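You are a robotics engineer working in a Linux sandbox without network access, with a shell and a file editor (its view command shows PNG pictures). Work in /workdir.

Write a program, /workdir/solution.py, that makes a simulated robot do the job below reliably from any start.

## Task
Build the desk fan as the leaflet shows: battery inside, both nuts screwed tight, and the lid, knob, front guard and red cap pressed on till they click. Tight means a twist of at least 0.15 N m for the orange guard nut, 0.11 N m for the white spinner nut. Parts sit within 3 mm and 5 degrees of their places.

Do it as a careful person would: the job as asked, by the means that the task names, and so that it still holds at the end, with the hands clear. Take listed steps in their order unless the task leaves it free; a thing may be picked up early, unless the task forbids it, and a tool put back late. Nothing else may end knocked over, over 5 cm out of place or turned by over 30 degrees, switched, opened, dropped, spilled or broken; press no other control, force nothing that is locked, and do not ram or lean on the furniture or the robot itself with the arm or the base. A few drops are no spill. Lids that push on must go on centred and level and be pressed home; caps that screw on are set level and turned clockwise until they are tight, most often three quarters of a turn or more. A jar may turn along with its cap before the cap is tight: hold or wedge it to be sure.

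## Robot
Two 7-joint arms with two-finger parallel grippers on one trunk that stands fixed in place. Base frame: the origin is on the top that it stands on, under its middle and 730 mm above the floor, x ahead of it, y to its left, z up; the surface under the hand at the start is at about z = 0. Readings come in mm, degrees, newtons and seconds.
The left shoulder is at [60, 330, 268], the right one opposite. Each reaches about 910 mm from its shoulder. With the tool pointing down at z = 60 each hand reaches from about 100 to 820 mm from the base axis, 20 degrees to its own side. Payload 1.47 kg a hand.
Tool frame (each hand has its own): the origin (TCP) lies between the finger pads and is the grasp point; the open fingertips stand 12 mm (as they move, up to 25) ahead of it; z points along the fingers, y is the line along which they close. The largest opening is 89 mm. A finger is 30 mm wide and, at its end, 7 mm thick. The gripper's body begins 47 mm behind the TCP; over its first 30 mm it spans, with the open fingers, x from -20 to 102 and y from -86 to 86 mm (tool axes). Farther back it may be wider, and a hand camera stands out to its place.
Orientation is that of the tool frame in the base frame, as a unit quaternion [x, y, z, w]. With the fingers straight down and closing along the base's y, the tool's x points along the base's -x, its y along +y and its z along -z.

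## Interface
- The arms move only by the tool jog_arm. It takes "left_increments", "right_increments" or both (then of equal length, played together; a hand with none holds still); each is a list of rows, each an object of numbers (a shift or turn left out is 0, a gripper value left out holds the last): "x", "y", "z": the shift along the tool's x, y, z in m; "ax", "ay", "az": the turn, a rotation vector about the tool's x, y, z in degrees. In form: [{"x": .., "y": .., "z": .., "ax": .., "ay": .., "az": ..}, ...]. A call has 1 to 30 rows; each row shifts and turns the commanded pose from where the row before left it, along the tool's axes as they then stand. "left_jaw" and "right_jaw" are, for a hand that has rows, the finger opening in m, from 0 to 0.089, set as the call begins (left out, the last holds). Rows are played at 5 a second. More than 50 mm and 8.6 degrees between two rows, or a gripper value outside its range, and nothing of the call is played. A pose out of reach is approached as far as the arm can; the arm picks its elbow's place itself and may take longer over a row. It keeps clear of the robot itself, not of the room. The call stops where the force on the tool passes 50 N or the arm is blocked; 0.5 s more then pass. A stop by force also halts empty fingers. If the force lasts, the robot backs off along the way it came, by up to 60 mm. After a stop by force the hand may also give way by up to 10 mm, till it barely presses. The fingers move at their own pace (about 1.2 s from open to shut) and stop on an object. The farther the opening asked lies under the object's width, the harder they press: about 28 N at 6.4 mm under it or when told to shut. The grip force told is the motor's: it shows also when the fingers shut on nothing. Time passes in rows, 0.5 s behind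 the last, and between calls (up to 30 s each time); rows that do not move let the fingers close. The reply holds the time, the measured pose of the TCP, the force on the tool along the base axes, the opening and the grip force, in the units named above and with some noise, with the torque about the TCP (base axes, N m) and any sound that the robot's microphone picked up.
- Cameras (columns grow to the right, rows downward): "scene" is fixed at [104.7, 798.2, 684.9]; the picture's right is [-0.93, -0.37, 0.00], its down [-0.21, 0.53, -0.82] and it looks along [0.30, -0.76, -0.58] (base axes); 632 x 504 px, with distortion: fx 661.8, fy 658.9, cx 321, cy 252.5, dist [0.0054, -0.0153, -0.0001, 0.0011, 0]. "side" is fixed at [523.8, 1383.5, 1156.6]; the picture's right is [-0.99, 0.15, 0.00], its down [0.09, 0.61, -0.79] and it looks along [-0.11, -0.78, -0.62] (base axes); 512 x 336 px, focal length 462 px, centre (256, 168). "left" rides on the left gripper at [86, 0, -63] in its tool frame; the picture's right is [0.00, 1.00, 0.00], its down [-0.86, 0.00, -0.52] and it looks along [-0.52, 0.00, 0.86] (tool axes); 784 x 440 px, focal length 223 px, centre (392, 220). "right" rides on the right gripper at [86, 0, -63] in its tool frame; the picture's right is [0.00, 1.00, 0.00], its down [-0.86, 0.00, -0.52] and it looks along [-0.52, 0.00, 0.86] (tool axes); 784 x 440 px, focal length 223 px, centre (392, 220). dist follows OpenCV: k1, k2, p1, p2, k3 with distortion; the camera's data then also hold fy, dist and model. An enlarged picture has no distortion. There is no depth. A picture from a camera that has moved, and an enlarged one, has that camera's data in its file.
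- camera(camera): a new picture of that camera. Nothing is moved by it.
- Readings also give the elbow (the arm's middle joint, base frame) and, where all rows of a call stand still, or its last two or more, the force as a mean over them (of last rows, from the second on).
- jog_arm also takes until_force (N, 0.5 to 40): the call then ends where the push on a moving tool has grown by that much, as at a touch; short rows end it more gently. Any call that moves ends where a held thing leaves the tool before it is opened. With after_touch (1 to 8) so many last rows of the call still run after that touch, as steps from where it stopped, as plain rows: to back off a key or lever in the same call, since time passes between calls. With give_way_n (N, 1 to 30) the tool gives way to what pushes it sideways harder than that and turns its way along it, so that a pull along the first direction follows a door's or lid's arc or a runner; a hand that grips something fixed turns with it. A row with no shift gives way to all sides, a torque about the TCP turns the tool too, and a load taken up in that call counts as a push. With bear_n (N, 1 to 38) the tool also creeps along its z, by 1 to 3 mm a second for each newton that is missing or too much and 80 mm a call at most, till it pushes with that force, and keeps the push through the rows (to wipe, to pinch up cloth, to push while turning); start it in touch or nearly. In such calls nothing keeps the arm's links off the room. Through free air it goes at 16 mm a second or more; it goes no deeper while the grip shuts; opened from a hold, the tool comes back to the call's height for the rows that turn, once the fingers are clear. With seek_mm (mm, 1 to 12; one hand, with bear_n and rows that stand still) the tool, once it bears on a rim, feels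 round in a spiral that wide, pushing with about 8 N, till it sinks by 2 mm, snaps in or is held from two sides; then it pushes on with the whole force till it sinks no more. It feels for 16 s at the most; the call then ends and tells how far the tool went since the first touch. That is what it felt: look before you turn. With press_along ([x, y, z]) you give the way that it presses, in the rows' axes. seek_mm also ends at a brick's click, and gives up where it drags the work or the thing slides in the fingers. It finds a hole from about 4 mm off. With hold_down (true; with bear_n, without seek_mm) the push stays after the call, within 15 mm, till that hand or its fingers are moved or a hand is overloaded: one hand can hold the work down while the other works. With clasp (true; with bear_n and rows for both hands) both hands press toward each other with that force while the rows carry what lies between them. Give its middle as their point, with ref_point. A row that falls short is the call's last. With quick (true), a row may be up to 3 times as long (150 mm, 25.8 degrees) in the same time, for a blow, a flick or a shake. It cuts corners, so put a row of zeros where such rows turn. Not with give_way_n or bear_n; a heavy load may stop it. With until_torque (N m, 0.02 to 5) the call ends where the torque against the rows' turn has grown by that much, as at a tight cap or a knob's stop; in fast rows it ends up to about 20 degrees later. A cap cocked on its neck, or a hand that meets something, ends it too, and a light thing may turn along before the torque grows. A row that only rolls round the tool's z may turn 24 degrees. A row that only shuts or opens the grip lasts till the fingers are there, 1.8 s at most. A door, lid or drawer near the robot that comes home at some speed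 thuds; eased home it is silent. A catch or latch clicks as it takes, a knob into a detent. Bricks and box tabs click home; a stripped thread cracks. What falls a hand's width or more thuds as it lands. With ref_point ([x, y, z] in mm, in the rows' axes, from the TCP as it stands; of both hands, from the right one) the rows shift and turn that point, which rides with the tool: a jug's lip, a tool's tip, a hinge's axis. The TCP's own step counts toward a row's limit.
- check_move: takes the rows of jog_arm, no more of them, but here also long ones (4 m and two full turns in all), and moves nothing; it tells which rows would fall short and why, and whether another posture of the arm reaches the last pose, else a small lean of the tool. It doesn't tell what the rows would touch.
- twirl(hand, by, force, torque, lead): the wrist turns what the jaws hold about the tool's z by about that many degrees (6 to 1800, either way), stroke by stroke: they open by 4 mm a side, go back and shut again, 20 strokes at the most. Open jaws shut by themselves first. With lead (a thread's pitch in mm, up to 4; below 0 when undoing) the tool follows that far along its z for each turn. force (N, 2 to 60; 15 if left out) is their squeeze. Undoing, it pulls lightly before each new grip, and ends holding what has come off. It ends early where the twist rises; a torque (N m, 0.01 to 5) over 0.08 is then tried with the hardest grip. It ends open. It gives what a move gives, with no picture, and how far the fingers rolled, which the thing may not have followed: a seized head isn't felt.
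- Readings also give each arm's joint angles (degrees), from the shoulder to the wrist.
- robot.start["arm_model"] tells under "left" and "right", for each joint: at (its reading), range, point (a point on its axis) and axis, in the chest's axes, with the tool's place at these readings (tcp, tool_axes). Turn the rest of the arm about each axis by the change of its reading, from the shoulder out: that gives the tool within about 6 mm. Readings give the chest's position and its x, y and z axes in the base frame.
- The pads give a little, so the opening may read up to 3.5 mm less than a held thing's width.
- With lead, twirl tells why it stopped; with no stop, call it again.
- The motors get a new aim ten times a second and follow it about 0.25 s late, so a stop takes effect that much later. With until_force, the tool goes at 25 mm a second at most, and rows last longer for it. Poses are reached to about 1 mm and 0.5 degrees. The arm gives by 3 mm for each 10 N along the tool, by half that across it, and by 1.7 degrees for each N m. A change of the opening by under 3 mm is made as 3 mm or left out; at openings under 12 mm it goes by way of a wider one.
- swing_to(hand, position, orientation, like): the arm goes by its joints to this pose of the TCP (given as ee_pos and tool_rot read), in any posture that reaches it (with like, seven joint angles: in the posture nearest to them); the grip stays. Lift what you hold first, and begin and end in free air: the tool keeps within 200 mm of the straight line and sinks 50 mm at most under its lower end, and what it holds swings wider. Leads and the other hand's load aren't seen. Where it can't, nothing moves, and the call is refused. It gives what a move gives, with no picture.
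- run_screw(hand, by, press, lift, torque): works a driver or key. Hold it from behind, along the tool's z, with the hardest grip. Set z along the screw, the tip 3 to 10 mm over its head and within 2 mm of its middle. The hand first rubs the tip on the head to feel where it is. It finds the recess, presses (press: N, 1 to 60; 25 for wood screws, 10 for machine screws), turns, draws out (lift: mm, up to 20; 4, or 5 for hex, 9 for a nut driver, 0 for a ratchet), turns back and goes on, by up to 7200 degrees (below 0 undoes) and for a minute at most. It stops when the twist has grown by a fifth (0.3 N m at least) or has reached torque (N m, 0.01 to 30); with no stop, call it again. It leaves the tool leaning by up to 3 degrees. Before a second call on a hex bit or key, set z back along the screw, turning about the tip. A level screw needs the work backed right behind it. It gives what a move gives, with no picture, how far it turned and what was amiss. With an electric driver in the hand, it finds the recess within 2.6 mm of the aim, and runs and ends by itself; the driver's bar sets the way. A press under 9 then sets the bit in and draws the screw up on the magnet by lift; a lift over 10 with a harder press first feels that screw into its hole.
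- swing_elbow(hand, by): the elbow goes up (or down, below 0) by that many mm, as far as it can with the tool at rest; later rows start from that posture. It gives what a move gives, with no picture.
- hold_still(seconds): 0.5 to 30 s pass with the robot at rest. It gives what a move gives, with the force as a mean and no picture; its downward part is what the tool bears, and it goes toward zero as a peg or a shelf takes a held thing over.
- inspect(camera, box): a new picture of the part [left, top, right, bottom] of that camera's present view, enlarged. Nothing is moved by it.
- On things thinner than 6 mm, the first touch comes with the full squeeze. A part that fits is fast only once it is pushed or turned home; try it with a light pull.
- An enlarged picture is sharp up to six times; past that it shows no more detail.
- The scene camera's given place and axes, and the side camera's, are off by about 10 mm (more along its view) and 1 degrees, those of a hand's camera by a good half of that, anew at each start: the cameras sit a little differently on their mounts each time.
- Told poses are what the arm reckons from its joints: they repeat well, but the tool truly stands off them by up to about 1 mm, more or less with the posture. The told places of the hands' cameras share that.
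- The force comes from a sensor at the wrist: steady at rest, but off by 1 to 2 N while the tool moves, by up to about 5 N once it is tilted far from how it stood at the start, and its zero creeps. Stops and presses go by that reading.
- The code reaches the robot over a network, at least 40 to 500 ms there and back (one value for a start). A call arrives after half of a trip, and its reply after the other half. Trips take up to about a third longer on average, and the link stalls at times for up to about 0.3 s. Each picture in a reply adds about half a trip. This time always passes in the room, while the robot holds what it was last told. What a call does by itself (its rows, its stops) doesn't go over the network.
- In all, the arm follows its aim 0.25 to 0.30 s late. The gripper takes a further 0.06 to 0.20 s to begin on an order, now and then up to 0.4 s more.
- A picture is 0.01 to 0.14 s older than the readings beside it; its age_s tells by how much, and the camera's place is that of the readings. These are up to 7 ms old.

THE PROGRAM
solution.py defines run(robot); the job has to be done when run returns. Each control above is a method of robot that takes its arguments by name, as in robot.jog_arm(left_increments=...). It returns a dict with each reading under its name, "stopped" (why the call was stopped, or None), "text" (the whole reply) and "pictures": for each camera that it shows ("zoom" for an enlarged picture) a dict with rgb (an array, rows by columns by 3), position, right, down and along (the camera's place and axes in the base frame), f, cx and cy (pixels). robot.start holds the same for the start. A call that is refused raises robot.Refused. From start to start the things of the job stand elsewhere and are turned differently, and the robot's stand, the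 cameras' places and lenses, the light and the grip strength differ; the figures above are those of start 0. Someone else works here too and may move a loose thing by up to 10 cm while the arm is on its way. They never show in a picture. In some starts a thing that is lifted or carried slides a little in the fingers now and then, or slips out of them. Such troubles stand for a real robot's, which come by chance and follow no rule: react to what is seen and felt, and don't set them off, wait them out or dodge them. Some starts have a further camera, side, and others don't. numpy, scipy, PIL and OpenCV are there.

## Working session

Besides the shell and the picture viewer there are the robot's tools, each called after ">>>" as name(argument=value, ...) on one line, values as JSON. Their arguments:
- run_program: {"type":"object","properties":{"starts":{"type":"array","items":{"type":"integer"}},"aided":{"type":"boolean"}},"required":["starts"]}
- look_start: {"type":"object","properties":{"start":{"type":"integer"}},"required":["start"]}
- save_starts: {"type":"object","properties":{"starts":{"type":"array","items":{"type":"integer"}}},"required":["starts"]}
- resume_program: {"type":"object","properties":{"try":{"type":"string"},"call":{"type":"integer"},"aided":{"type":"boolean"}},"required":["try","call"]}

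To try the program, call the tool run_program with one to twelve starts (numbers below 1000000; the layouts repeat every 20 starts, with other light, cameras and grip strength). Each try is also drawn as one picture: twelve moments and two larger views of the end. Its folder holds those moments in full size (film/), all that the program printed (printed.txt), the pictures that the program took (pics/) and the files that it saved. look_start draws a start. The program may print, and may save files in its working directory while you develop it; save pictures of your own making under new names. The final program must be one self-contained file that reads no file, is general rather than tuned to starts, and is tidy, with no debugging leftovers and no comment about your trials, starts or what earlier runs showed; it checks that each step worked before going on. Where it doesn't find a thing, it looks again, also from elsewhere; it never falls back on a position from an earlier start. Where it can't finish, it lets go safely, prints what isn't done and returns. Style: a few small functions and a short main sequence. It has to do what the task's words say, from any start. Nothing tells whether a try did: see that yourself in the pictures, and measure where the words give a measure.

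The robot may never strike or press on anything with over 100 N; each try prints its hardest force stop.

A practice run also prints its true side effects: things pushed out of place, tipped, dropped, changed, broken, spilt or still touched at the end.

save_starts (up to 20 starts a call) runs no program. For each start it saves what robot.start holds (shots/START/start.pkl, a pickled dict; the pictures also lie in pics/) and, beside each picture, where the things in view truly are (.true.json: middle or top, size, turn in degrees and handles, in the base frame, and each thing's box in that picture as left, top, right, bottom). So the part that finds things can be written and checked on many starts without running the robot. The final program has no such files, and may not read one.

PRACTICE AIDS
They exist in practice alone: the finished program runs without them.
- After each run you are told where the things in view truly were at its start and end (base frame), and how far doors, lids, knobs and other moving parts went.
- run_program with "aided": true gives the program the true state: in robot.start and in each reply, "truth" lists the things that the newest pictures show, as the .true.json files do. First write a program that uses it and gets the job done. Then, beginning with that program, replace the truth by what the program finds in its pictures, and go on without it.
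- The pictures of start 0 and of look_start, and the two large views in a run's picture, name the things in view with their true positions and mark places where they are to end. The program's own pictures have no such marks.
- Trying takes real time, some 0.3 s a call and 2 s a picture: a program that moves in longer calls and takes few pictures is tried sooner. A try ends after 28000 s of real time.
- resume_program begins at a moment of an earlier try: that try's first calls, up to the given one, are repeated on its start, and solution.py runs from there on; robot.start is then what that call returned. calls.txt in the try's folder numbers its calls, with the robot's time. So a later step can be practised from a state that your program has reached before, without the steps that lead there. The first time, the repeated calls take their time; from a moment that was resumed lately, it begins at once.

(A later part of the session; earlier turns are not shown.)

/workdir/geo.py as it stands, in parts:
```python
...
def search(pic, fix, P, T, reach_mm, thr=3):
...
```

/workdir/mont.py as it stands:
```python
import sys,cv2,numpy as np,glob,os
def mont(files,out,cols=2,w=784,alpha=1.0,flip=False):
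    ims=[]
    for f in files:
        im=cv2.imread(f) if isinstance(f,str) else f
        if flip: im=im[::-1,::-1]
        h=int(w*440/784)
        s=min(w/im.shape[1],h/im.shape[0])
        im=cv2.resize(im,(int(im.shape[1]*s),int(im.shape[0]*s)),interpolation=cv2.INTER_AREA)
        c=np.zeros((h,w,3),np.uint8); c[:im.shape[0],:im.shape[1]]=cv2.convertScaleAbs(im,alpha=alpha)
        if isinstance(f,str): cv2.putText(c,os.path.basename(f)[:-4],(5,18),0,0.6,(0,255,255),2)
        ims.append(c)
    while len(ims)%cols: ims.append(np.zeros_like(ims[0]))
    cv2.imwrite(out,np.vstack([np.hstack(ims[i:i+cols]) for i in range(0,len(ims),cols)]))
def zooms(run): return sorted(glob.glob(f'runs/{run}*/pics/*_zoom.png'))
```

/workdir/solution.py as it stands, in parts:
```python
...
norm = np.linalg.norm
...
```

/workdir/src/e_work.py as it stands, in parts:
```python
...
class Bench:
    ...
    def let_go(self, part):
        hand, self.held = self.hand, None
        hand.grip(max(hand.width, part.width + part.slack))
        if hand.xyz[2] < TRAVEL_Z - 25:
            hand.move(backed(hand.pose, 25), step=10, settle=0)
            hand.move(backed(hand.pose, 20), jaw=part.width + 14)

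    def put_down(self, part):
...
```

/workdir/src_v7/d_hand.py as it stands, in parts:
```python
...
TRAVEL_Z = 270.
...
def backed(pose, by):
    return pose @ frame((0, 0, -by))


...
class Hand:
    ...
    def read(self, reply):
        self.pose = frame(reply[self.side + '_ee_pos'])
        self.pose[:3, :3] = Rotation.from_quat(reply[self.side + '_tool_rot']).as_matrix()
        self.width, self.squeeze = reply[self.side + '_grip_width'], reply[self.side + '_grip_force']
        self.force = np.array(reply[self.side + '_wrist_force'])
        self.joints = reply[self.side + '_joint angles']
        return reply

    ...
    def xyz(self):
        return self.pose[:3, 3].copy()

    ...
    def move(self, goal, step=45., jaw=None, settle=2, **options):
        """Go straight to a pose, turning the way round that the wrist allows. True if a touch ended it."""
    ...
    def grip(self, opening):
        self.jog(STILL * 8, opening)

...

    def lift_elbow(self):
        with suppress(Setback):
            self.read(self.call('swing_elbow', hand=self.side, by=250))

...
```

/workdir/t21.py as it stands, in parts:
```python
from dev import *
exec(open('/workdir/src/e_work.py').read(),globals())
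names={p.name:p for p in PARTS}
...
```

View /workdir/m.png

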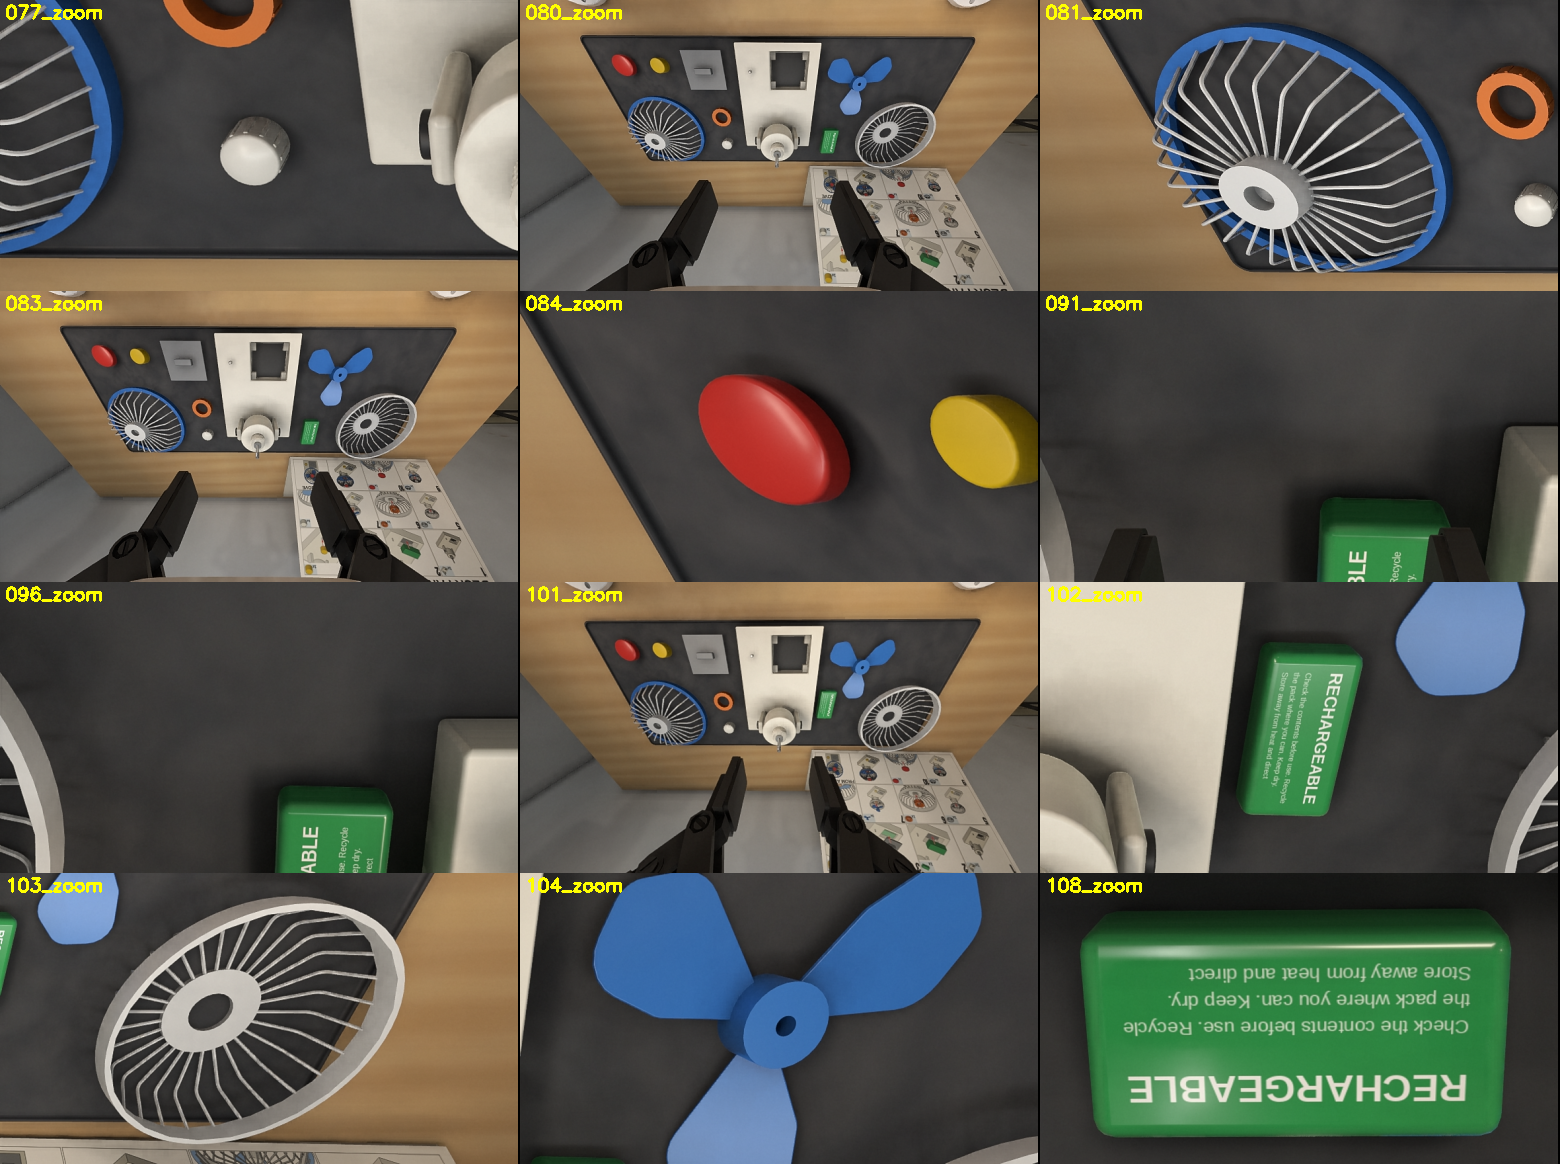

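```bash
cd /workdir && python3 - <<'E'
p='src/e_work.py'
s=open(p).read()
old="""        hand.grip(max(hand.width, part.width + part.slack))
        if hand.xyz[2] < TRAVEL_Z - 25:
            hand.move(backed(hand.pose, 25), step=10, settle=0)
            hand.move(backed(hand.pose, 20), jaw=part.width + 14)
"""
new="""        hand.release(part)
        if hand.xyz[2] < TRAVEL_Z - 25:
            hand.move(backed(hand.pose, 25), step=10, settle=0)
            hand.move(backed(hand.pose, 20), jaw=max(hand.width, part.width + 14))
"""
assert old in s
open(p,'w').write(s.replace(old,new))
p='src/d_hand.py'
s=open(p).read()
old="""    def lift_elbow(self):
"""
new="""    def release(self, part):
        \"\"\"Open as far as the part needs, and on if the fingers still press on something.\"\"\"
        if self.width < part.width + part.slack:
            self.grip(part.width + part.slack)
        if self.squeeze > 3:
            self.grip(self.width + 10)

    def lift_elbow(self):
"""
assert old in s
open(p,'w').write(s.replace(old,new))
E
./build.sh e_work.py; cat sm.sh rl.sh; grep -h -A1 "jaw': 0.041}" runs/035_start5*/log.txt | cut -c1-200 | head; tail -45 runs/036_start66/calls.txt | tr '\n' ';'
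```

```text
1065 ../solution.py
#!/bin/bash
# sm.sh RUN : clicks, nuts, setbacks of each try
for d in /workdir/runs/$1_*; do
echo "== $(basename $d): clicks $(grep -c 'heard:.*snap' $d/log.txt) tight $(grep -c 'twirl.*torque asked' $d/log.txt) thuds $(grep -c 'thud' $d/log.txt) $(cat $d/printed.txt | head -3)"
awk '/=====/{p=1} p' $d/log.txt | grep -E "SETBACK|REFUSED|crack|RIGHT|INJECT|FOUND" | grep -v "injected drop" | sed -e 's/SETBACK //; s/; the comm.*//; s/tilt \[0. 0.\]//; s/ yaw [-0-9.]*//; s/  */ /g; s/ [0-9]*s\]/]/; s/\[[^]]*\] rel. seat//; s/\(\.[0-9]\)[0-9]/\1/g' | cut -c1-130
done
#!/bin/bash
# rl.sh RUN : compact full log
d=$(ls -d /workdir/runs/$1* | head -1)
sed -e "s/jog_a //; s/left_jaw/jaw/; s/right_jaw/jaw/; s/stopped in row/row/; s/ (left hand)//; s/ (right hand)//; s/'//g; s/ M \[[^]]*\]//; s/  */ /g; s/tilt \[0. 0.\]//; s/{until_force: /{u/" $d/log.txt | grep -v -E "CHECKP" | awk -v n=${2:-0} -v m=${3:-9999} '{split(substr($0,2),a," "); c=a[1]+0; if (c>=n && c<=m) print}' | cut -c1-${4:-170}
[ 93   180s] jog_a l {'left_jaw': 0.041} -> [222.2, 26.0, 51.1] y89.9 t7.9 j [-6, 160, -37] el [78, 312, 565] w 40.7 0.2 F [-0.2, -0.4, -1.5] M [0.01, 0.02, -0.03]  
[ 94   182s] jog_a l  -> [222.4, 28.9, 76.7] y89.9 t7.9 j [-12, 160, -33] el [68, 342, 565] w 41.2 0.1 F [-0.2, 0.0, -0.5] M [0.0, -0.02, 0.0]  
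--
[140   265s] jog_a r {'right_jaw': 0.041} -> [238.5, -215.9, 269.6] y-134.9 t8.2 j [-49, 147, 0] el [-44, -486, 500] w 40.7 0.0 F [-0.6, 0.0, -0.1] M [0.01, -0.08, 0.01]  
[141   268s] jog_a r {'right_jaw': 0.041} -> [221.3, -234.8, 79.1] y-135.4 t8.1 j [-42, 175, 1] el [-31, -460, 520] w 40.7 0.0 F [-0.4, -0.2, 0.1] M [0.05, -0.07, 0.01]  
[142   268s]    fit knob  [ 213.45 -240.59    4.  ] yaw 0.0 tilt [0. 0.] q 1.00 moved [-0.18  0.54  0.  ]
--
[164   304s] jog_a r {'right_jaw': 0.041} -> [221.7, -43.7, 113.2] y-89.8 t7.9 j [-12, 149, -22] el [63, -340, 566] w 40.7 0.2 F [-0.1, -0.2, 0.2] M [0.04, -0.02, 0.0]  
[165   304s]    fit knob  [222.29 -52.58  39.35] yaw 45.0 tilt [0. 0.] q 1.00 moved [ 0.16 -0.01  0.  ]
--
428 1101.2 s jog_arm;429 1102.8 s jog_arm;430 1104.5 s jog_arm;431 1106.1 s jog_arm;432 1107.7 s jog_arm;433 1109.4 s jog_arm;434 1111.0 s jog_arm;435 1112.7 s jog_arm;436 1114.3 s jog_arm;437 1115.9 s jog_arm;438 1117.6 s jog_arm;439 1119.2 s jog_arm;440 1120.9 s jog_arm;441 1122.7 s jog_arm;442 1125.3 s jog_arm;443 1127.8 s jog_arm;444 1127.9 s inspect;445 1130.8 s jog_arm;446 1132.4 s jog_arm;447 1134.1 s jog_arm;448 1135.7 s jog_arm;449 1137.4 s jog_arm;450 1140.0 s jog_arm;451 1140.1 s inspect;452 1143.0 s jog_arm;453 1145.7 s jog_arm;454 1145.8 s inspect;455 1148.1 s jog_arm;456 1150.7 s jog_arm;457 1151.7 s swing_elbow;458 1154.3 s jog_arm;459 1154.4 s inspect;460 1160.1 s jog_arm;461 1160.2 s inspect;462 1162.9 s jog_arm;463 1163.0 s inspect;464 1169.1 s jog_arm;465 1169.2 s inspect;466 1171.8 s jog_arm;467 1171.9 s inspect;468 1178.0 s jog_arm;469 1178.1 s inspect;470 1184.1 s jog_arm;471 1184.2 s inspect;472 1188.0 s jog_arm;
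```

```bash
cd /workdir && python3 - <<'E'
import glob,re,collections
c=collections.defaultdict(list)
for f in glob.glob('runs/03[35]_*/log.txt')+glob.glob('runs/02[5-9]_*/log.txt'):
    prev=None
    for l in open(f):
        m=re.search(r"jog_a (\w) (\{.*?\})? ?->.* w ([\d.]+) ([-\d.]+) F",l)
        if not m: continue
        w,g=float(m[3]),float(m[4])
        j=re.search(r"jaw': ([\d.]+)",m[2] or '')
        if j and prev and prev[1]>3 and float(j[1])*1000>prev[0]-.1:
            c[round(float(j[1])*1000)].append((w,g,f[5:16],l[:5]))
        prev=(w,g)
for k in sorted(c):
    print(k,len(c[k]),'max force',max(c[k],key=lambda t:t[1]))
E
python3 - <<'E'
import os;os.chdir('/workdir')
from mont import *
z=zooms('036_start66')
mont(z[-10:-1],'m.png',cols=3,w=520)
E
```

```text
12 41 max force (12.1, 0.1, '033_start53', '[256 ')
20 37 max force (20.0, 0.2, '035_start44', '[147 ')
26 36 max force (25.9, 0.3, '025_start34', '[207 ')
34 40 max force (34.3, 0.2, '033_start55', '[329 ')
35 37 max force (34.9, 0.1, '035_start56', '[162 ')
36 35 max force (36.0, 0.2, '033_start49', '[650 ')
40 2 max force (39.6, 0.1, '029_start22', '[159 ')
41 76 max force (41.1, 0.3, '035_start62', '[219 ')
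46 38 max force (45.6, 0.2, '035_start44', '[434 ')
52 110 max force (51.5, 0.3, '033_start47', '[507 ')
58 35 max force (58.3, 0.2, '035_start63', '[360 ')
76 1 max force (75.5, 0.0, '025_start34', '[156 ')
78 5 max force (78.4, 0.1, '033_start54', '[142 ')
84 3 max force (84.4, 0.1, '033_start54', '[187 ')
```

View /workdir/m.png

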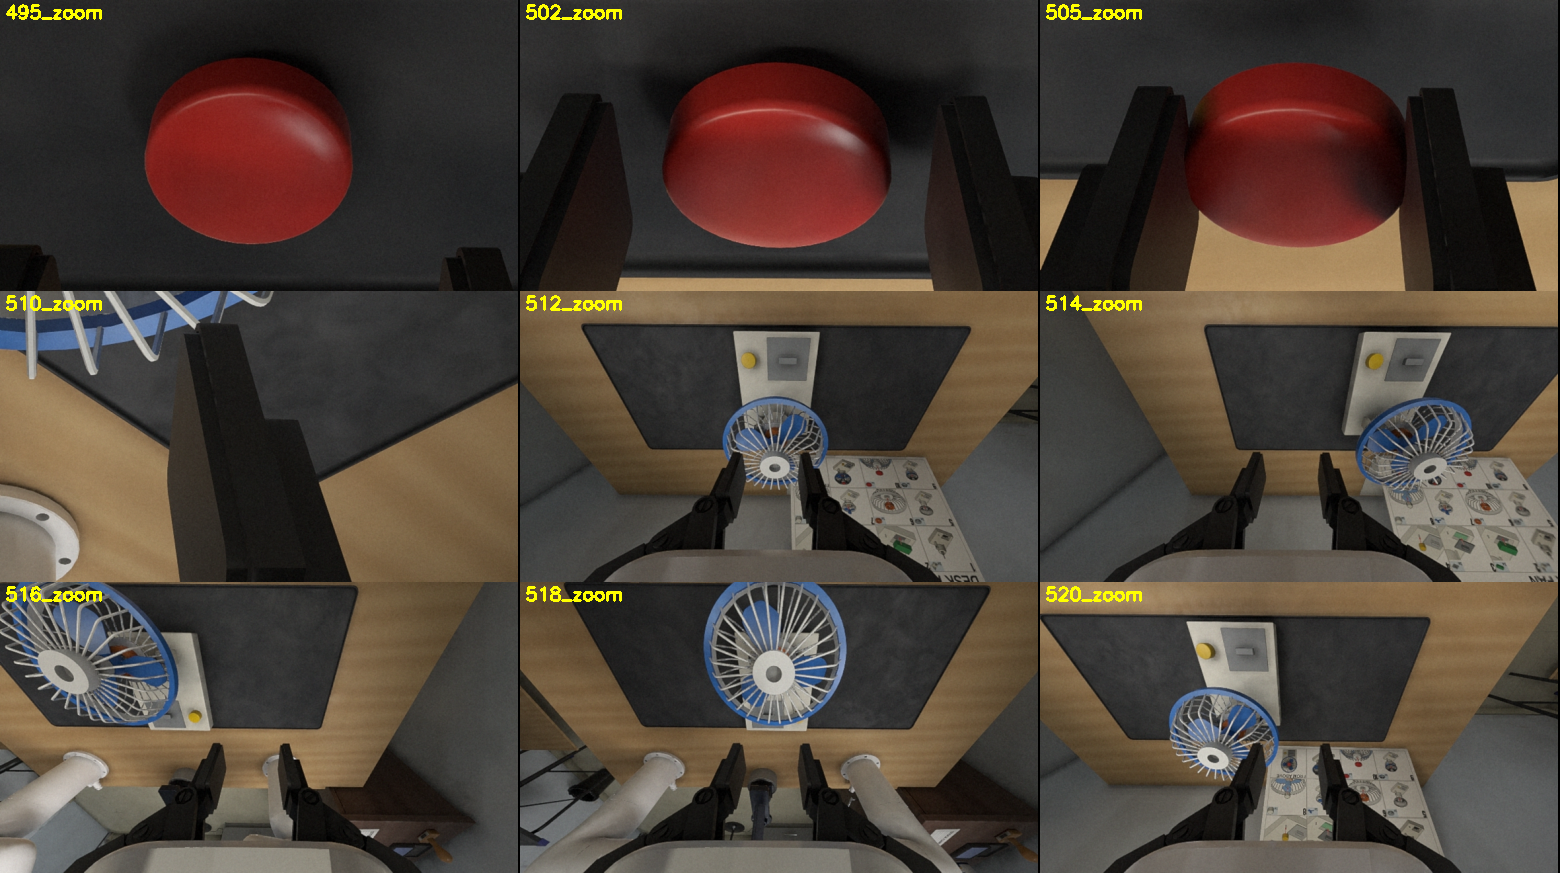

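```bash
cd /workdir && python3 - <<'E'
import glob,re
import numpy as np
for f in sorted(glob.glob('runs/0[0-3][0-9]_*/log.txt')):
    sol=f.replace('log.txt','solution.py')
    L=open(f).read().split('\n')
    if any('INJECT' in l or 'injected' in l for l in L): continue
    part=None
    for i,l in enumerate(L):
        if '=====' in l: part=l.split('===== ')[1]
        if 'jog_a' in l and 'left the tool' in l:
            p=np.array(eval(re.search(r'-> (\[.*?\])',l)[1]))
            fo=next((x for x in L[i:] if 'FOUND' in x),'')
            m=re.search(r'FOUND (\D+) (\d) \[(.*?)\] yaw \S+ tilt \[(.*?)\]',fo)
            if m:
                q=np.array(m[3].split(),float)
                print(f[5:16],f'{part:12s}',p.round(),'->',m[2],q.round(),'d',round(np.linalg.norm((q-p)[:2])),'tilt',m[4] if m[4]!='0. 0.' else '')
            else: print(f[5:16],f'{part:12s}',p.round(),'->',fo[:80])
E
```

```text
020_start1/ red cap      [ 401. -104.  271.] -> 
022_start20 blade        [297. 118. 270.] -> 
022_start20 front guard  [ 415. -332.  270.] -> 
022_start21 rear guard   [437. 261.  90.] -> 
022_start22 front guard  [ 412. -357.  272.] -> 
022_start24 rear guard   [325. 206.  90.] -> 
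025_start34 battery      [222.  22.  56.] -> 
025_start35 red cap      [358.   2. 269.] -> 
025_start36 rear guard   [325. 210. 210.] -> 
025_start37 front guard  [ 367. -281.  104.] -> 
025_start37 front guard  [ 366. -282.  254.] -> 
025_start41 rear guard   [438. 262.  91.] -> 
025_start43 lid          [275.  15.  95.] -> 
028_start22 spinner nut  [ 259. -329.   37.] -> 0 [ 273. -347.    4.] d 23 tilt 
033_start42 front guard  [ 415. -334.  270.] -> 0 [ 420. -327.    4.] d 8 tilt 
033_start44 battery      [384.  99. 218.] -> 0 [419. 100.   4.] d 35 tilt 
033_start44 battery      [220.  20.  80.] -> 0 [221.  21.   9.] d 1 tilt 
033_start47 lid          [221.  11. 270.] -> 0 [215.  -3.  39.] d 14 tilt 
033_start54 battery      [322.  93. 270.] -> 1 [411. 164.   4.] d 114 tilt 
035_start44 battery      [425.  95.  62.] -> 0 [430.  94.   4.] d 5 tilt 
035_start59 red cap      [342. -56. 268.] -> 2 [ 244. -103.    4.] d 109 tilt 
035_start60 red cap      [ 379. -120.  270.] -> 2 [ 397. -179.    4.] d 62 tilt 
035_start60 red cap      [ 350. -556.  121.] -> 0 [ 398. -571.    0.] d 50 tilt 
035_start62 battery      [412.  84. 194.] -> 0 [426.  87.   4.] d 15 tilt 
```

>>> run_program(starts=[67,78,79,80,81,82,83,84,85,86,87,88])

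```text
start 67: the program ran to its end; ended at 1244 s after 445 calls; force stops 0; side effects: none; picture: runs/037_start67/film.png
truly, at the start (base frame, mm): desk fan base middle [284.0, 0.0, 85.0], turned -90.0 degrees; green battery pack middle [389.0, 135.0, 14.0], turned 0.0 degrees; white rear guard middle [368.0, 282.0, 24.0], turned -90.0 degrees; blue fan blade middle [240.0, 161.0, 15.0], turned -120.0 degrees; grey battery lid middle [224.0, -152.0, 14.0], turned -90.0 degrees; yellow speed knob middle [214.0, -240.0, 13.0], turned -90.0 degrees; orange guard nut middle [324.0, -135.0, 11.0], turned -90.0 degrees; white spinner nut middle [399.0, -135.0, 15.0], turned -90.0 degrees; blue rimmed front guard middle [366.0, -282.0, 33.0], turned -90.0 degrees; red centre cap middle [214.0, -310.0, 13.0], turned -90.0 degrees; black parts tray middle [314.0, 0.0, 4.0], turned -90.0 degrees; fan leaflet middle [581.0, 305.0, 133.0], turned -91.0 degrees
truly, at the end (base frame, mm): desk fan base middle [285.0, 2.0, 85.0], turned -90.0 degrees; green battery pack middle [224.0, 23.0, 23.0], turned -90.0 degrees; white rear guard middle [352.0, 1.0, 129.0], turned -122.0 degrees; blue fan blade middle [343.0, 8.0, 143.0], turned 149.0 degrees; grey battery lid middle [224.0, 24.0, 43.0], turned -90.0 degrees; yellow speed knob middle [224.0, -50.0, 47.0], turned -45.0 degrees; orange guard nut middle [353.0, 2.0, 119.0], turned 29.0 degrees; white spinner nut middle [353.0, 2.0, 164.0], turned 16.0 degrees; blue rimmed front guard middle [352.0, 1.0, 171.0], turned -60.0 degrees; red centre cap middle [352.0, 1.0, 201.0], turned -60.0 degrees; fan leaflet middle [581.0, 305.0, 133.0], turned -91.0 degrees

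start 78: the program ran to its end; ended at 1130 s after 474 calls; force stops 0; side effects: none; picture: runs/037_start78/film.png
truly, at the start (base frame, mm): desk fan base middle [284.0, 0.0, 85.0], turned -90.0 degrees; green battery pack middle [389.0, 135.0, 14.0], turned 0.0 degrees; white rear guard middle [368.0, 282.0, 24.0], turned -90.0 degrees; blue fan blade middle [240.0, 161.0, 15.0], turned -120.0 degrees; grey battery lid middle [224.0, -152.0, 14.0], turned -90.0 degrees; yellow speed knob middle [214.0, -240.0, 13.0], turned -90.0 degrees; orange guard nut middle [324.0, -135.0, 11.0], turned -90.0 degrees; white spinner nut middle [399.0, -135.0, 15.0], turned -90.0 degrees; blue rimmed front guard middle [366.0, -282.0, 33.0], turned -90.0 degrees; red centre cap middle [214.0, -310.0, 13.0], turned -90.0 degrees; black parts tray middle [314.0, 0.0, 4.0], turned -90.0 degrees; fan leaflet middle [581.0, 310.0, 133.0], turned -90.0 degrees
truly, at the end (base frame, mm): desk fan base middle [286.0, 1.0, 85.0], turned -91.0 degrees; green battery pack middle [225.0, 24.0, 23.0], turned -91.0 degrees; white rear guard middle [353.0, 0.0, 129.0], turned -107.0 degrees; blue fan blade middle [364.0, 5.0, 143.0], turned 32.0 degrees; grey battery lid middle [225.0, 24.0, 43.0], turned -91.0 degrees; yellow speed knob middle [223.0, -50.0, 47.0], turned -46.0 degrees; orange guard nut middle [353.0, 0.0, 119.0], turned 81.0 degrees; white spinner nut middle [353.0, 0.0, 164.0], turned 58.0 degrees; blue rimmed front guard middle [353.0, 0.0, 171.0], turned -61.0 degrees; red centre cap middle [353.0, 0.0, 201.0], turned -60.0 degrees; fan leaflet middle [581.0, 310.0, 133.0], turned -90.0 degrees

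start 79: the program ran to its end; ended at 1086 s after 426 calls; force stops 0; side effects: none; picture: runs/037_start79/film.png
truly, at the start (base frame, mm): desk fan base middle [284.0, 0.0, 85.0], turned -90.0 degrees; green battery pack middle [389.0, 135.0, 14.0], turned 0.0 degrees; white rear guard middle [368.0, 282.0, 24.0], turned -90.0 degrees; blue fan blade middle [240.0, 161.0, 15.0], turned -120.0 degrees; grey battery lid middle [224.0, -152.0, 14.0], turned -90.0 degrees; yellow speed knob middle [214.0, -240.0, 13.0], turned -90.0 degrees; orange guard nut middle [324.0, -135.0, 11.0], turned -90.0 degrees; white spinner nut middle [399.0, -135.0, 15.0], turned -90.0 degrees; blue rimmed front guard middle [366.0, -282.0, 33.0], turned -90.0 degrees; red centre cap middle [214.0, -310.0, 13.0], turned -90.0 degrees; black parts tray middle [314.0, 0.0, 4.0], turned -90.0 degrees; fan leaflet middle [581.0, 310.0, 133.0], turned -90.0 degrees
truly, at the end (base frame, mm): desk fan base middle [284.0, 1.0, 85.0], turned -90.0 degrees; green battery pack middle [223.0, 23.0, 23.0], turned -91.0 degrees; white rear guard middle [351.0, 0.0, 129.0], turned -121.0 degrees; blue fan blade middle [345.0, 9.0, 143.0], turned 136.0 degrees; grey battery lid middle [223.0, 23.0, 43.0], turned -90.0 degrees; yellow speed knob middle [222.0, -51.0, 47.0], turned -48.0 degrees; orange guard nut middle [352.0, 1.0, 119.0], turned 28.0 degrees; white spinner nut middle [352.0, 1.0, 164.0], turned 15.0 degrees; blue rimmed front guard middle [351.0, 0.0, 171.0], turned -61.0 degrees; red centre cap middle [351.0, 0.0, 201.0], turned -62.0 degrees; fan leaflet middle [581.0, 310.0, 133.0], turned -90.0 degrees

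start 80: the program ran to its end; ended at 1179 s after 417 calls; force stops 0; side effects: none; picture: runs/037_start80/film.png
truly, at the start (base frame, mm): desk fan base middle [334.0, -50.0, 85.0], turned -90.0 degrees; green battery pack middle [439.0, 85.0, 14.0], turned 0.0 degrees; white rear guard middle [418.0, 232.0, 24.0], turned -90.0 degrees; blue fan blade middle [290.0, 111.0, 15.0], turned -120.0 degrees; grey battery lid middle [274.0, -202.0, 14.0], turned -90.0 degrees; yellow speed knob middle [264.0, -290.0, 13.0], turned -90.0 degrees; orange guard nut middle [374.0, -185.0, 11.0], turned -90.0 degrees; white spinner nut middle [449.0, -185.0, 15.0], turned -90.0 degrees; blue rimmed front guard middle [416.0, -332.0, 33.0], turned -90.0 degrees; red centre cap middle [264.0, -360.0, 13.0], turned -90.0 degrees; black parts tray middle [364.0, -50.0, 4.0], turned -90.0 degrees; fan leaflet middle [632.0, 278.0, 133.0], turned -89.0 degrees
truly, at the end (base frame, mm): desk fan base middle [336.0, -49.0, 85.0], turned -90.0 degrees; green battery pack middle [274.0, -27.0, 23.0], turned -90.0 degrees; white rear guard middle [403.0, -49.0, 129.0], turned -118.0 degrees; blue fan blade middle [395.0, -42.0, 143.0], turned 143.0 degrees; grey battery lid middle [274.0, -27.0, 43.0], turned -90.0 degrees; yellow speed knob middle [274.0, -101.0, 47.0], turned -60.0 degrees; orange guard nut middle [403.0, -49.0, 119.0], turned 35.0 degrees; white spinner nut middle [403.0, -49.0, 164.0], turned 16.0 degrees; blue rimmed front guard middle [403.0, -49.0, 171.0], turned -45.0 degrees; red centre cap middle [403.0, -49.0, 201.0], turned -45.0 degrees; fan leaflet middle [632.0, 278.0, 133.0], turned -89.0 degrees

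start 81: the program ran to its end; ended at 1134 s after 432 calls; force stops 0; side effects: none; picture: runs/037_start81/film.png
truly, at the start (base frame, mm): desk fan base middle [331.0, -102.0, 85.0], turned -90.0 degrees; green battery pack middle [437.0, 33.0, 14.0], turned 0.0 degrees; white rear guard middle [415.0, 180.0, 24.0], turned -90.0 degrees; blue fan blade middle [287.0, 58.0, 15.0], turned -120.0 degrees; grey battery lid middle [272.0, -254.0, 14.0], turned -90.0 degrees; yellow speed knob middle [262.0, -342.0, 13.0], turned -90.0 degrees; orange guard nut middle [372.0, -237.0, 11.0], turned -90.0 degrees; white spinner nut middle [447.0, -237.0, 15.0], turned -90.0 degrees; blue rimmed front guard middle [414.0, -384.0, 33.0], turned -90.0 degrees; red centre cap middle [262.0, -412.0, 13.0], turned -90.0 degrees; black parts tray middle [362.0, -102.0, 4.0], turned -90.0 degrees; fan leaflet middle [628.0, 214.0, 133.0], turned -89.0 degrees
truly, at the end (base frame, mm): desk fan base middle [332.0, -101.0, 85.0], turned -90.0 degrees; green battery pack middle [271.0, -78.0, 23.0], turned -90.0 degrees; white rear guard middle [400.0, -101.0, 129.0], turned -121.0 degrees; blue fan blade middle [392.0, -93.0, 143.0], turned 133.0 degrees; grey battery lid middle [271.0, -79.0, 43.0], turned -90.0 degrees; yellow speed knob middle [271.0, -153.0, 47.0], turned 0.0 degrees; orange guard nut middle [400.0, -101.0, 119.0], turned 47.0 degrees; white spinner nut middle [400.0, -101.0, 164.0], turned 14.0 degrees; blue rimmed front guard middle [400.0, -101.0, 171.0], turned -45.0 degrees; red centre cap middle [400.0, -101.0, 201.0], turned -60.0 degrees; fan leaflet middle [628.0, 214.0, 133.0], turned -89.0 degrees; black parts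 tray middle [362.0, -101.0, 4.0], turned -90.0 degrees

start 82: the program ran to its end; ended at 1067 s after 429 calls; force stops 0; side effects: none; picture: runs/037_start82/film.png
truly, at the start (base frame, mm): desk fan base middle [332.0, -52.0, 85.0], turned -90.0 degrees; green battery pack middle [437.0, 84.0, 14.0], turned 0.0 degrees; white rear guard middle [416.0, 231.0, 24.0], turned -90.0 degrees; blue fan blade middle [288.0, 109.0, 15.0], turned -120.0 degrees; grey battery lid middle [273.0, -204.0, 14.0], turned -90.0 degrees; yellow speed knob middle [263.0, -292.0, 13.0], turned -90.0 degrees; orange guard nut middle [373.0, -186.0, 11.0], turned -90.0 degrees; white spinner nut middle [448.0, -186.0, 15.0], turned -90.0 degrees; blue rimmed front guard middle [415.0, -333.0, 33.0], turned -90.0 degrees; red centre cap middle [263.0, -362.0, 13.0], turned -90.0 degrees; black parts tray middle [362.0, -51.0, 4.0], turned -90.0 degrees; fan leaflet middle [635.0, 275.0, 133.0], turned -89.0 degrees
truly, at the end (base frame, mm): desk fan base middle [333.0, -51.0, 85.0], turned -90.0 degrees; green battery pack middle [271.0, -28.0, 23.0], turned -90.0 degrees; white rear guard middle [401.0, -50.0, 129.0], turned -118.0 degrees; blue fan blade middle [402.0, -39.0, 143.0], turned 88.0 degrees; grey battery lid middle [271.0, -29.0, 43.0], turned -90.0 degrees; yellow speed knob middle [272.0, -103.0, 47.0], turned -59.0 degrees; orange guard nut middle [400.0, -50.0, 119.0], turned 35.0 degrees; white spinner nut middle [400.0, -50.0, 164.0], turned 14.0 degrees; blue rimmed front guard middle [401.0, -50.0, 171.0], turned -45.0 degrees; red centre cap middle [401.0, -50.0, 201.0], turned -42.0 degrees; fan leaflet middle [635.0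, 275.0, 133.0], turned -89.0 degrees

start 83: the program ran to its end; ended at 1059 s after 408 calls; force stops 0; side effects: none; picture: runs/037_start83/film.png
truly, at the start (base frame, mm): desk fan base middle [337.0, -8.0, 85.0], turned -90.0 degrees; green battery pack middle [442.0, 128.0, 14.0], turned 0.0 degrees; white rear guard middle [421.0, 275.0, 24.0], turned -90.0 degrees; blue fan blade middle [293.0, 153.0, 15.0], turned -120.0 degrees; grey battery lid middle [278.0, -160.0, 14.0], turned -90.0 degrees; yellow speed knob middle [268.0, -248.0, 13.0], turned -90.0 degrees; orange guard nut middle [378.0, -143.0, 11.0], turned -90.0 degrees; white spinner nut middle [473.0, -139.0, 15.0], turned -60.0 degrees; blue rimmed front guard middle [420.0, -289.0, 33.0], turned -90.0 degrees; red centre cap middle [269.0, -318.0, 13.0], turned -90.0 degrees; black parts tray middle [368.0, -8.0, 4.0], turned -90.0 degrees; fan leaflet middle [631.0, 310.0, 133.0], turned -90.0 degrees
truly, at the end (base frame, mm): desk fan base middle [338.0, -7.0, 85.0], turned -90.0 degrees; green battery pack middle [277.0, 14.0, 23.0], turned -90.0 degrees; white rear guard middle [405.0, -8.0, 129.0], turned -120.0 degrees; blue fan blade middle [400.0, 1.0, 143.0], turned 128.0 degrees; grey battery lid middle [277.0, 15.0, 43.0], turned -90.0 degrees; yellow speed knob middle [277.0, -59.0, 47.0], turned -90.0 degrees; orange guard nut middle [406.0, -7.0, 119.0], turned 31.0 degrees; white spinner nut middle [406.0, -7.0, 164.0], turned -68.0 degrees; blue rimmed front guard middle [405.0, -8.0, 171.0], turned -60.0 degrees; red centre cap middle [405.0, -8.0, 201.0], turned -44.0 degrees; fan leaflet middle [631.0, 310.0, 133.0], turned -90.0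 degrees

start 84: the program ran to its end; ended at 1161 s after 460 calls; force stops 0; side effects: none; picture: runs/037_start84/film.png
truly, at the start (base frame, mm): desk fan base middle [282.0, -2.0, 85.0], turned -90.0 degrees; green battery pack middle [438.0, 94.0, 14.0], turned 84.0 degrees; white rear guard middle [367.0, 280.0, 24.0], turned -90.0 degrees; blue fan blade middle [239.0, 158.0, 15.0], turned -120.0 degrees; grey battery lid middle [223.0, -154.0, 14.0], turned -90.0 degrees; yellow speed knob middle [213.0, -242.0, 13.0], turned -90.0 degrees; orange guard nut middle [323.0, -137.0, 11.0], turned -90.0 degrees; white spinner nut middle [398.0, -137.0, 15.0], turned -90.0 degrees; blue rimmed front guard middle [365.0, -284.0, 33.0], turned -90.0 degrees; red centre cap middle [213.0, -312.0, 13.0], turned -90.0 degrees; fan leaflet middle [576.0, 365.0, 133.0], turned -90.0 degrees; black parts tray middle [313.0, -2.0, 4.0], turned -90.0 degrees
truly, at the end (base frame, mm): desk fan base middle [283.0, -1.0, 85.0], turned -90.0 degrees; green battery pack middle [222.0, 21.0, 23.0], turned 90.0 degrees; white rear guard middle [350.0, -1.0, 129.0], turned -121.0 degrees; blue fan blade middle [342.0, 6.0, 143.0], turned 144.0 degrees; grey battery lid middle [222.0, 21.0, 43.0], turned -90.0 degrees; yellow speed knob middle [222.0, -53.0, 47.0], turned -45.0 degrees; orange guard nut middle [351.0, -1.0, 119.0], turned 81.0 degrees; white spinner nut middle [351.0, -1.0, 164.0], turned 17.0 degrees; blue rimmed front guard middle [350.0, -1.0, 171.0], turned -60.0 degrees; red centre cap middle [350.0, -1.0, 201.0], turned -60.0 degrees; fan leaflet middle [576.0, 365.0, 133.0], turned -90.0 degrees

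start 85: the program ran to its end; ended at 1093 s after 419 calls; force stops 0; side effects: none; picture: runs/037_start85/film.png
truly, at the start (base frame, mm): desk fan base middle [285.0, -70.0, 85.0], turned -91.0 degrees; green battery pack middle [392.0, 64.0, 14.0], turned -1.0 degrees; white rear guard middle [373.0, 212.0, 24.0], turned -91.0 degrees; blue fan blade middle [243.0, 92.0, 15.0], turned -121.0 degrees; grey battery lid middle [224.0, -221.0, 14.0], turned -91.0 degrees; yellow speed knob middle [213.0, -309.0, 13.0], turned -91.0 degrees; orange guard nut middle [324.0, -205.0, 11.0], turned -91.0 degrees; white spinner nut middle [399.0, -206.0, 15.0], turned -91.0 degrees; blue rimmed front guard middle [365.0, -352.0, 33.0], turned -91.0 degrees; red centre cap middle [213.0, -379.0, 13.0], turned -91.0 degrees; black parts tray middle [316.0, -70.0, 4.0], turned -91.0 degrees; mailer leaflet middle [563.0, -130.0, 783.0], turned -90.0 degrees; fan leaflet middle [581.0, 260.0, 133.0], turned -90.0 degrees
truly, at the end (base frame, mm): desk fan base middle [287.0, -71.0, 85.0], turned -92.0 degrees; green battery pack middle [226.0, -47.0, 23.0], turned -92.0 degrees; white rear guard middle [355.0, -74.0, 129.0], turned -121.0 degrees; blue fan blade middle [366.0, -75.0, 143.0], turned -1.0 degrees; grey battery lid middle [226.0, -47.0, 43.0], turned -92.0 degrees; yellow speed knob middle [224.0, -121.0, 47.0], turned -3.0 degrees; orange guard nut middle [354.0, -74.0, 119.0], turned -11.0 degrees; white spinner nut middle [354.0, -74.0, 164.0], turned -30.0 degrees; blue rimmed front guard middle [355.0, -74.0, 171.0], turned -46.0 degrees; red centre cap middle [355.0, -74.0, 201.0], turned -46.0 degrees; fan leaflet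 middle [581.0, 260.0, 133.0], turned -90.0 degrees

start 86: the program ran to its end; ended at 1238 s after 471 calls; force stops 0; side effects: none; picture: runs/037_start86/film.png
truly, at the start (base frame, mm): desk fan base middle [334.0, -50.0, 85.0], turned -90.0 degrees; green battery pack middle [439.0, 85.0, 14.0], turned 0.0 degrees; white rear guard middle [418.0, 232.0, 24.0], turned -90.0 degrees; blue fan blade middle [290.0, 111.0, 15.0], turned -120.0 degrees; grey battery lid middle [274.0, -202.0, 14.0], turned -90.0 degrees; yellow speed knob middle [264.0, -290.0, 13.0], turned -90.0 degrees; orange guard nut middle [374.0, -185.0, 11.0], turned -90.0 degrees; white spinner nut middle [449.0, -185.0, 15.0], turned -90.0 degrees; blue rimmed front guard middle [416.0, -332.0, 33.0], turned -90.0 degrees; red centre cap middle [264.0, -360.0, 13.0], turned -90.0 degrees; black parts tray middle [364.0, -50.0, 4.0], turned -90.0 degrees
truly, at the end (base frame, mm): desk fan base middle [335.0, -49.0, 85.0], turned -90.0 degrees; green battery pack middle [273.0, -26.0, 23.0], turned -90.0 degrees; white rear guard middle [403.0, -48.0, 129.0], turned -118.0 degrees; blue fan blade middle [394.0, -41.0, 143.0], turned 142.0 degrees; grey battery lid middle [274.0, -26.0, 43.0], turned -90.0 degrees; yellow speed knob middle [273.0, -100.0, 47.0], turned -60.0 degrees; orange guard nut middle [403.0, -49.0, 119.0], turned 35.0 degrees; white spinner nut middle [403.0, -49.0, 164.0], turned 16.0 degrees; blue rimmed front guard middle [403.0, -48.0, 171.0], turned -45.0 degrees; red centre cap middle [403.0, -48.0, 201.0], turned -45.0 degrees; fan leaflet middle [633.0, 198.0, 133.0], turned -91.0 degrees

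start 87: the program ran to its end; ended at 1123 s after 425 calls; force stops 0; side effects: none; picture: runs/037_start87/film.png
truly, at the start (base frame, mm): desk fan base middle [284.0, 0.0, 85.0], turned -90.0 degrees; green battery pack middle [389.0, 135.0, 14.0], turned 0.0 degrees; white rear guard middle [368.0, 282.0, 24.0], turned -90.0 degrees; blue fan blade middle [240.0, 161.0, 15.0], turned -120.0 degrees; grey battery lid middle [224.0, -152.0, 14.0], turned -90.0 degrees; yellow speed knob middle [214.0, -240.0, 13.0], turned -90.0 degrees; orange guard nut middle [324.0, -135.0, 11.0], turned -90.0 degrees; white spinner nut middle [399.0, -135.0, 15.0], turned -90.0 degrees; blue rimmed front guard middle [366.0, -282.0, 33.0], turned -90.0 degrees; red centre cap middle [214.0, -310.0, 13.0], turned -90.0 degrees; black parts tray middle [314.0, 0.0, 4.0], turned -90.0 degrees; fan leaflet middle [581.0, 305.0, 133.0], turned -91.0 degrees
truly, at the end (base frame, mm): desk fan base middle [284.0, 1.0, 85.0], turned -90.0 degrees; green battery pack middle [223.0, 24.0, 23.0], turned -90.0 degrees; white rear guard middle [351.0, 0.0, 129.0], turned -121.0 degrees; blue fan blade middle [360.0, 8.0, 143.0], turned 46.0 degrees; grey battery lid middle [223.0, 23.0, 43.0], turned -90.0 degrees; yellow speed knob middle [223.0, -51.0, 47.0], turned -45.0 degrees; orange guard nut middle [352.0, 1.0, 119.0], turned 35.0 degrees; white spinner nut middle [352.0, 1.0, 164.0], turned 16.0 degrees; blue rimmed front guard middle [351.0, 0.0, 171.0], turned -60.0 degrees; red centre cap middle [351.0, 0.0, 201.0], turned -61.0 degrees; fan leaflet middle [581.0, 305.0, 133.0], turned -91.0 degrees

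start 88: the program ran to its end; ended at 1115 s after 466 calls; force stops 0; side effects: none; picture: runs/037_start88/film.png
truly, at the start (base frame, mm): desk fan base middle [284.0, -100.0, 85.0], turned -90.0 degrees; green battery pack middle [389.0, 35.0, 14.0], turned 0.0 degrees; white rear guard middle [368.0, 182.0, 24.0], turned -90.0 degrees; blue fan blade middle [240.0, 61.0, 15.0], turned -120.0 degrees; grey battery lid middle [224.0, -252.0, 14.0], turned -90.0 degrees; yellow speed knob middle [214.0, -340.0, 13.0], turned -90.0 degrees; orange guard nut middle [324.0, -235.0, 11.0], turned -90.0 degrees; white spinner nut middle [399.0, -235.0, 15.0], turned -90.0 degrees; blue rimmed front guard middle [366.0, -382.0, 33.0], turned -90.0 degrees; red centre cap middle [229.0, -429.0, 13.0], turned 1.0 degrees; black parts tray middle [314.0, -100.0, 4.0], turned -90.0 degrees; mailer leaflet middle [563.0, -180.0, 783.0], turned -90.0 degrees
truly, at the end (base frame, mm): desk fan base middle [284.0, -101.0, 85.0], turned -91.0 degrees; green battery pack middle [224.0, -77.0, 23.0], turned -91.0 degrees; white rear guard middle [353.0, -102.0, 129.0], turned -107.0 degrees; blue fan blade middle [345.0, -94.0, 143.0], turned 132.0 degrees; grey battery lid middle [223.0, -78.0, 43.0], turned -91.0 degrees; yellow speed knob middle [222.0, -152.0, 47.0], turned -29.0 degrees; orange guard nut middle [352.0, -102.0, 119.0], turned -2.0 degrees; white spinner nut middle [352.0, -102.0, 164.0], turned 23.0 degrees; blue rimmed front guard middle [353.0, -102.0, 171.0], turned -31.0 degrees; red centre cap middle [353.0, -102.0, 201.0], turned 21.0 degrees; fan leaflet middle [583.0, 220.0, 133.0], turned -91.0 degrees; black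 parts tray middle [315.0, -99.0, 4.0], turned -90.0 degrees
truly, parts that move: green mailer front wall turns from 90 (shut) to 0 (open) degrees: 0 at the start, 0 to 0 on the way, 0 at the end
```

```bash
cd /workdir && ./sm.sh 037; echo; ./rl.sh 037_start67 84 104 190
```

```text
== 037_start67: clicks 4 tight 2 thuds 0 
== 037_start78: clicks 4 tight 2 thuds 0 
== 037_start79: clicks 4 tight 2 thuds 0 
== 037_start80: clicks 4 tight 2 thuds 0 
== 037_start81: clicks 4 tight 2 thuds 0 
[ 72] the battery is not where it was expected
[ 80] FOUND battery 0 [380.6 10.3 4. ] 
[ 81] FOUND rear guard 0 [414.8 179.8 4. ] 
[ 82] FOUND blade 0 [292.9 67.4 4. ] 
== 037_start82: clicks 4 tight 2 thuds 0 
[107] the lid is not where it was expected
[115] FOUND lid 0 [ 299.7 -192.0 4. ] 
[116] FOUND knob 0 [ 262.2 -292.2 4. ] 
[117] FOUND guard nut 0 [ 372.1 -186.9 4. ] 
[118] FOUND front guard 0 [ 414.3 -334.0 4. ] 
== 037_start83: clicks 4 tight 2 thuds 0 
[319] the front guard is caught
[324] FOUND front guard 0 [ 421.9 -289.3 4. ] 
[325] FOUND red cap 0 [ 269.1 -317.3 4. ] 
== 037_start84: clicks 4 tight 2 thuds 0 
[ 80] the battery is not where it was expected
[ 84] FOUND battery 0 [437.9 93.5 4. ] 
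[283] the blade is not where it was expected
[292] FOUND blade 0 [293.2 192.9 4. ] 
== 037_start85: clicks 4 tight 2 thuds 0 
== 037_start86: clicks 4 tight 2 thuds 0 
[374] the front guard is not where it was expected
[382] FOUND front guard 0 [ 406.4 -304.3 4. ] 
[383] FOUND red cap 0 [ 263.7 -360.4 4. ] 
== 037_start87: clicks 4 tight 2 thuds 0 
[108] the lid is not where it was expected
[116] FOUND lid 0 [ 251.6 -140.7 4. ] 
[117] FOUND knob 0 [ 213.5 -239.2 4. ] 
[118] FOUND guard nut 0 [ 323.1 -134.1 4. ] 
[119] FOUND front guard 0 [ 365.3 -280.6 4. ] 
== 037_start88: clicks 4 tight 2 thuds 0 
[318] the blade is not where it was expected
[327] FOUND blade 0 [ 352.4 -102.7 132.3] 

[ 84 186s] held battery [221.83 22.94 233.5 ] yaw -89.9 tilt [ 0.2 -0.03] q 1.00 moved [ 0.1 -0. -0. ]
[ 85 186s] sight base [283.17 -0.45 4. ] yaw -0.0  q 0.76 moved [ 0.54 -0.62 0. ]
[ 86 191s] l -> [222.0, 24.8, 87.0] y89.7 t7.8 j [-13, 159, -31] el [73, 352, 565] w 36.7 23.4 F [0.5, -0.1, -0.6] 
[ 87 191s] held battery [222. 20.8 50.31] yaw -90.3 tilt [-0.04 -0.25] q 1.00 moved [-0.14 -0.08 -0.6 ]
[ 88 194s] l {u6} -> [221.7, 26.5, 78.0] y90.2 t8.1 j [-12, 160, -32] el [75, 344, 565] w 36.7 23.2 F [0.1, -0.2, -0.9] 
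[ 89 196s] l {u6} -> [222.4, 25.5, 77.8] y90.2 t8.1 j [-11, 159, -32] el [75, 343, 565] w 36.7 23.2 F [0.3, -0.2, -0.9] 
[ 90 198s] l {u6} -> [221.8, 25.6, 78.3] y89.7 t7.5 j [-12, 159, -32] el [75, 343, 565] w 36.7 23.4 F [0.3, 0.0, -0.7] 
[ 91 201s] l {u4.5} -> [221.8, 25.7, 52.3] y90.1 t7.6 j [-6, 160, -36] el [81, 314, 565] w 36.7 23.1 F [0.6, 0.0, -0.8] 
[ 92 201s] held battery [221.47 21.86 15.59] yaw -90.0 tilt [0.21 0.22] q 1.00 moved [-0.05 -0. 0. ]
[ 92 201s] seat [-0.11 0.39 2.09] 0.3
[ 93 205s] l {jaw: 0.041} -> [221.8, 25.6, 52.2] y90.1 t7.6 j [-6, 160, -36] el [81, 314, 565] w 41.0 0.0 F [0.2, -0.4, -0.5] 
[ 94 207s] l -> [221.7, 28.9, 77.6] y90.1 t7.6 j [-12, 160, -32] el [74, 345, 565] w 41.3 0.1 F [0.2, 0.0, 0.0] 
[ 95 209s] l {jaw: 0.051} -> [222.4, 31.7, 97.2] y90.1 t7.6 j [-16, 159, -30] el [71, 369, 563] w 51.1 0.1 F [0.3, -0.1, 0.2] 
[ 96 209s] fit battery [221.69 19.36 15.59] yaw -89.9  q 1.00 moved [ 0.22 -2.5 0. ]
[ 96 209s] seat [ 0.11 -2.11 2.09] 0.0
[ 96 209s] ===== lid
[ 96 209s] seat [ 1.36 -173.98 -29.5 ] 0.0
[ 97 212s] l -> [224.4, 54.6, 268.8] y90.1 t7.6 j [-38, 144, -26] el [36, 467, 531] w 51.1 0.0 F [0.2, 0.0, 0.1] 
[ 98 218s] l -> [319.0, 420.4, 289.9] y-89.8 t0.2 j [-43, 141, 82] el [-101, 345, 518] w 51.1 0.1 F [0.3, -0.2, 0.4] 
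[ 98 218s] grasp [ 222.93 -152.51 39.42] yaw -89.9  room 47.7
[ 99 224s] r {jaw: 0.026} -> [224.6, -152.3, 270.0] y-90.2 t0.2 j [-50, 148, -33] el [-19, -502, 498] w 26.1 0.0 F [0.1, 0.3, -0.1] 
[100 226s] r {jaw: 0.026} -> [223.1, -153.1, 84.4] y-89.8 t0.1 j [-34, 173, -33] el [12, -444, 539] w 26.1 0.0 F [0.0, 0.3, 0.3] 
[101 226s] fit lid [ 223.93 -152.49 4. ] yaw 90.0  q 0.99 moved [1. 0.02 0. ]
[102 230s] r {u6} -> [223.5, -152.7, 56.9] y-89.8 t0.2 j [-27, 174, -33] el [31, -413, 552] w 26.1 0.1 F [0.0, 0.1, 0.1] 
[103 232s] r {u6} -> [224.5, -152.0, 55.0] y-90.3 t0.5 j [-25, 173, -33] el [34, -408, 554] w 26.1 0.1 F [0.2, 0.4, 0.2] 
[104 234s] r {u6} -> [223.6, -152.8, 56.1] y-89.8 t0.1 j [-26, 174, -33] el [32, -411, 553] w 26.1 0.0 F [0.3, 0.1, 0.2] 
```

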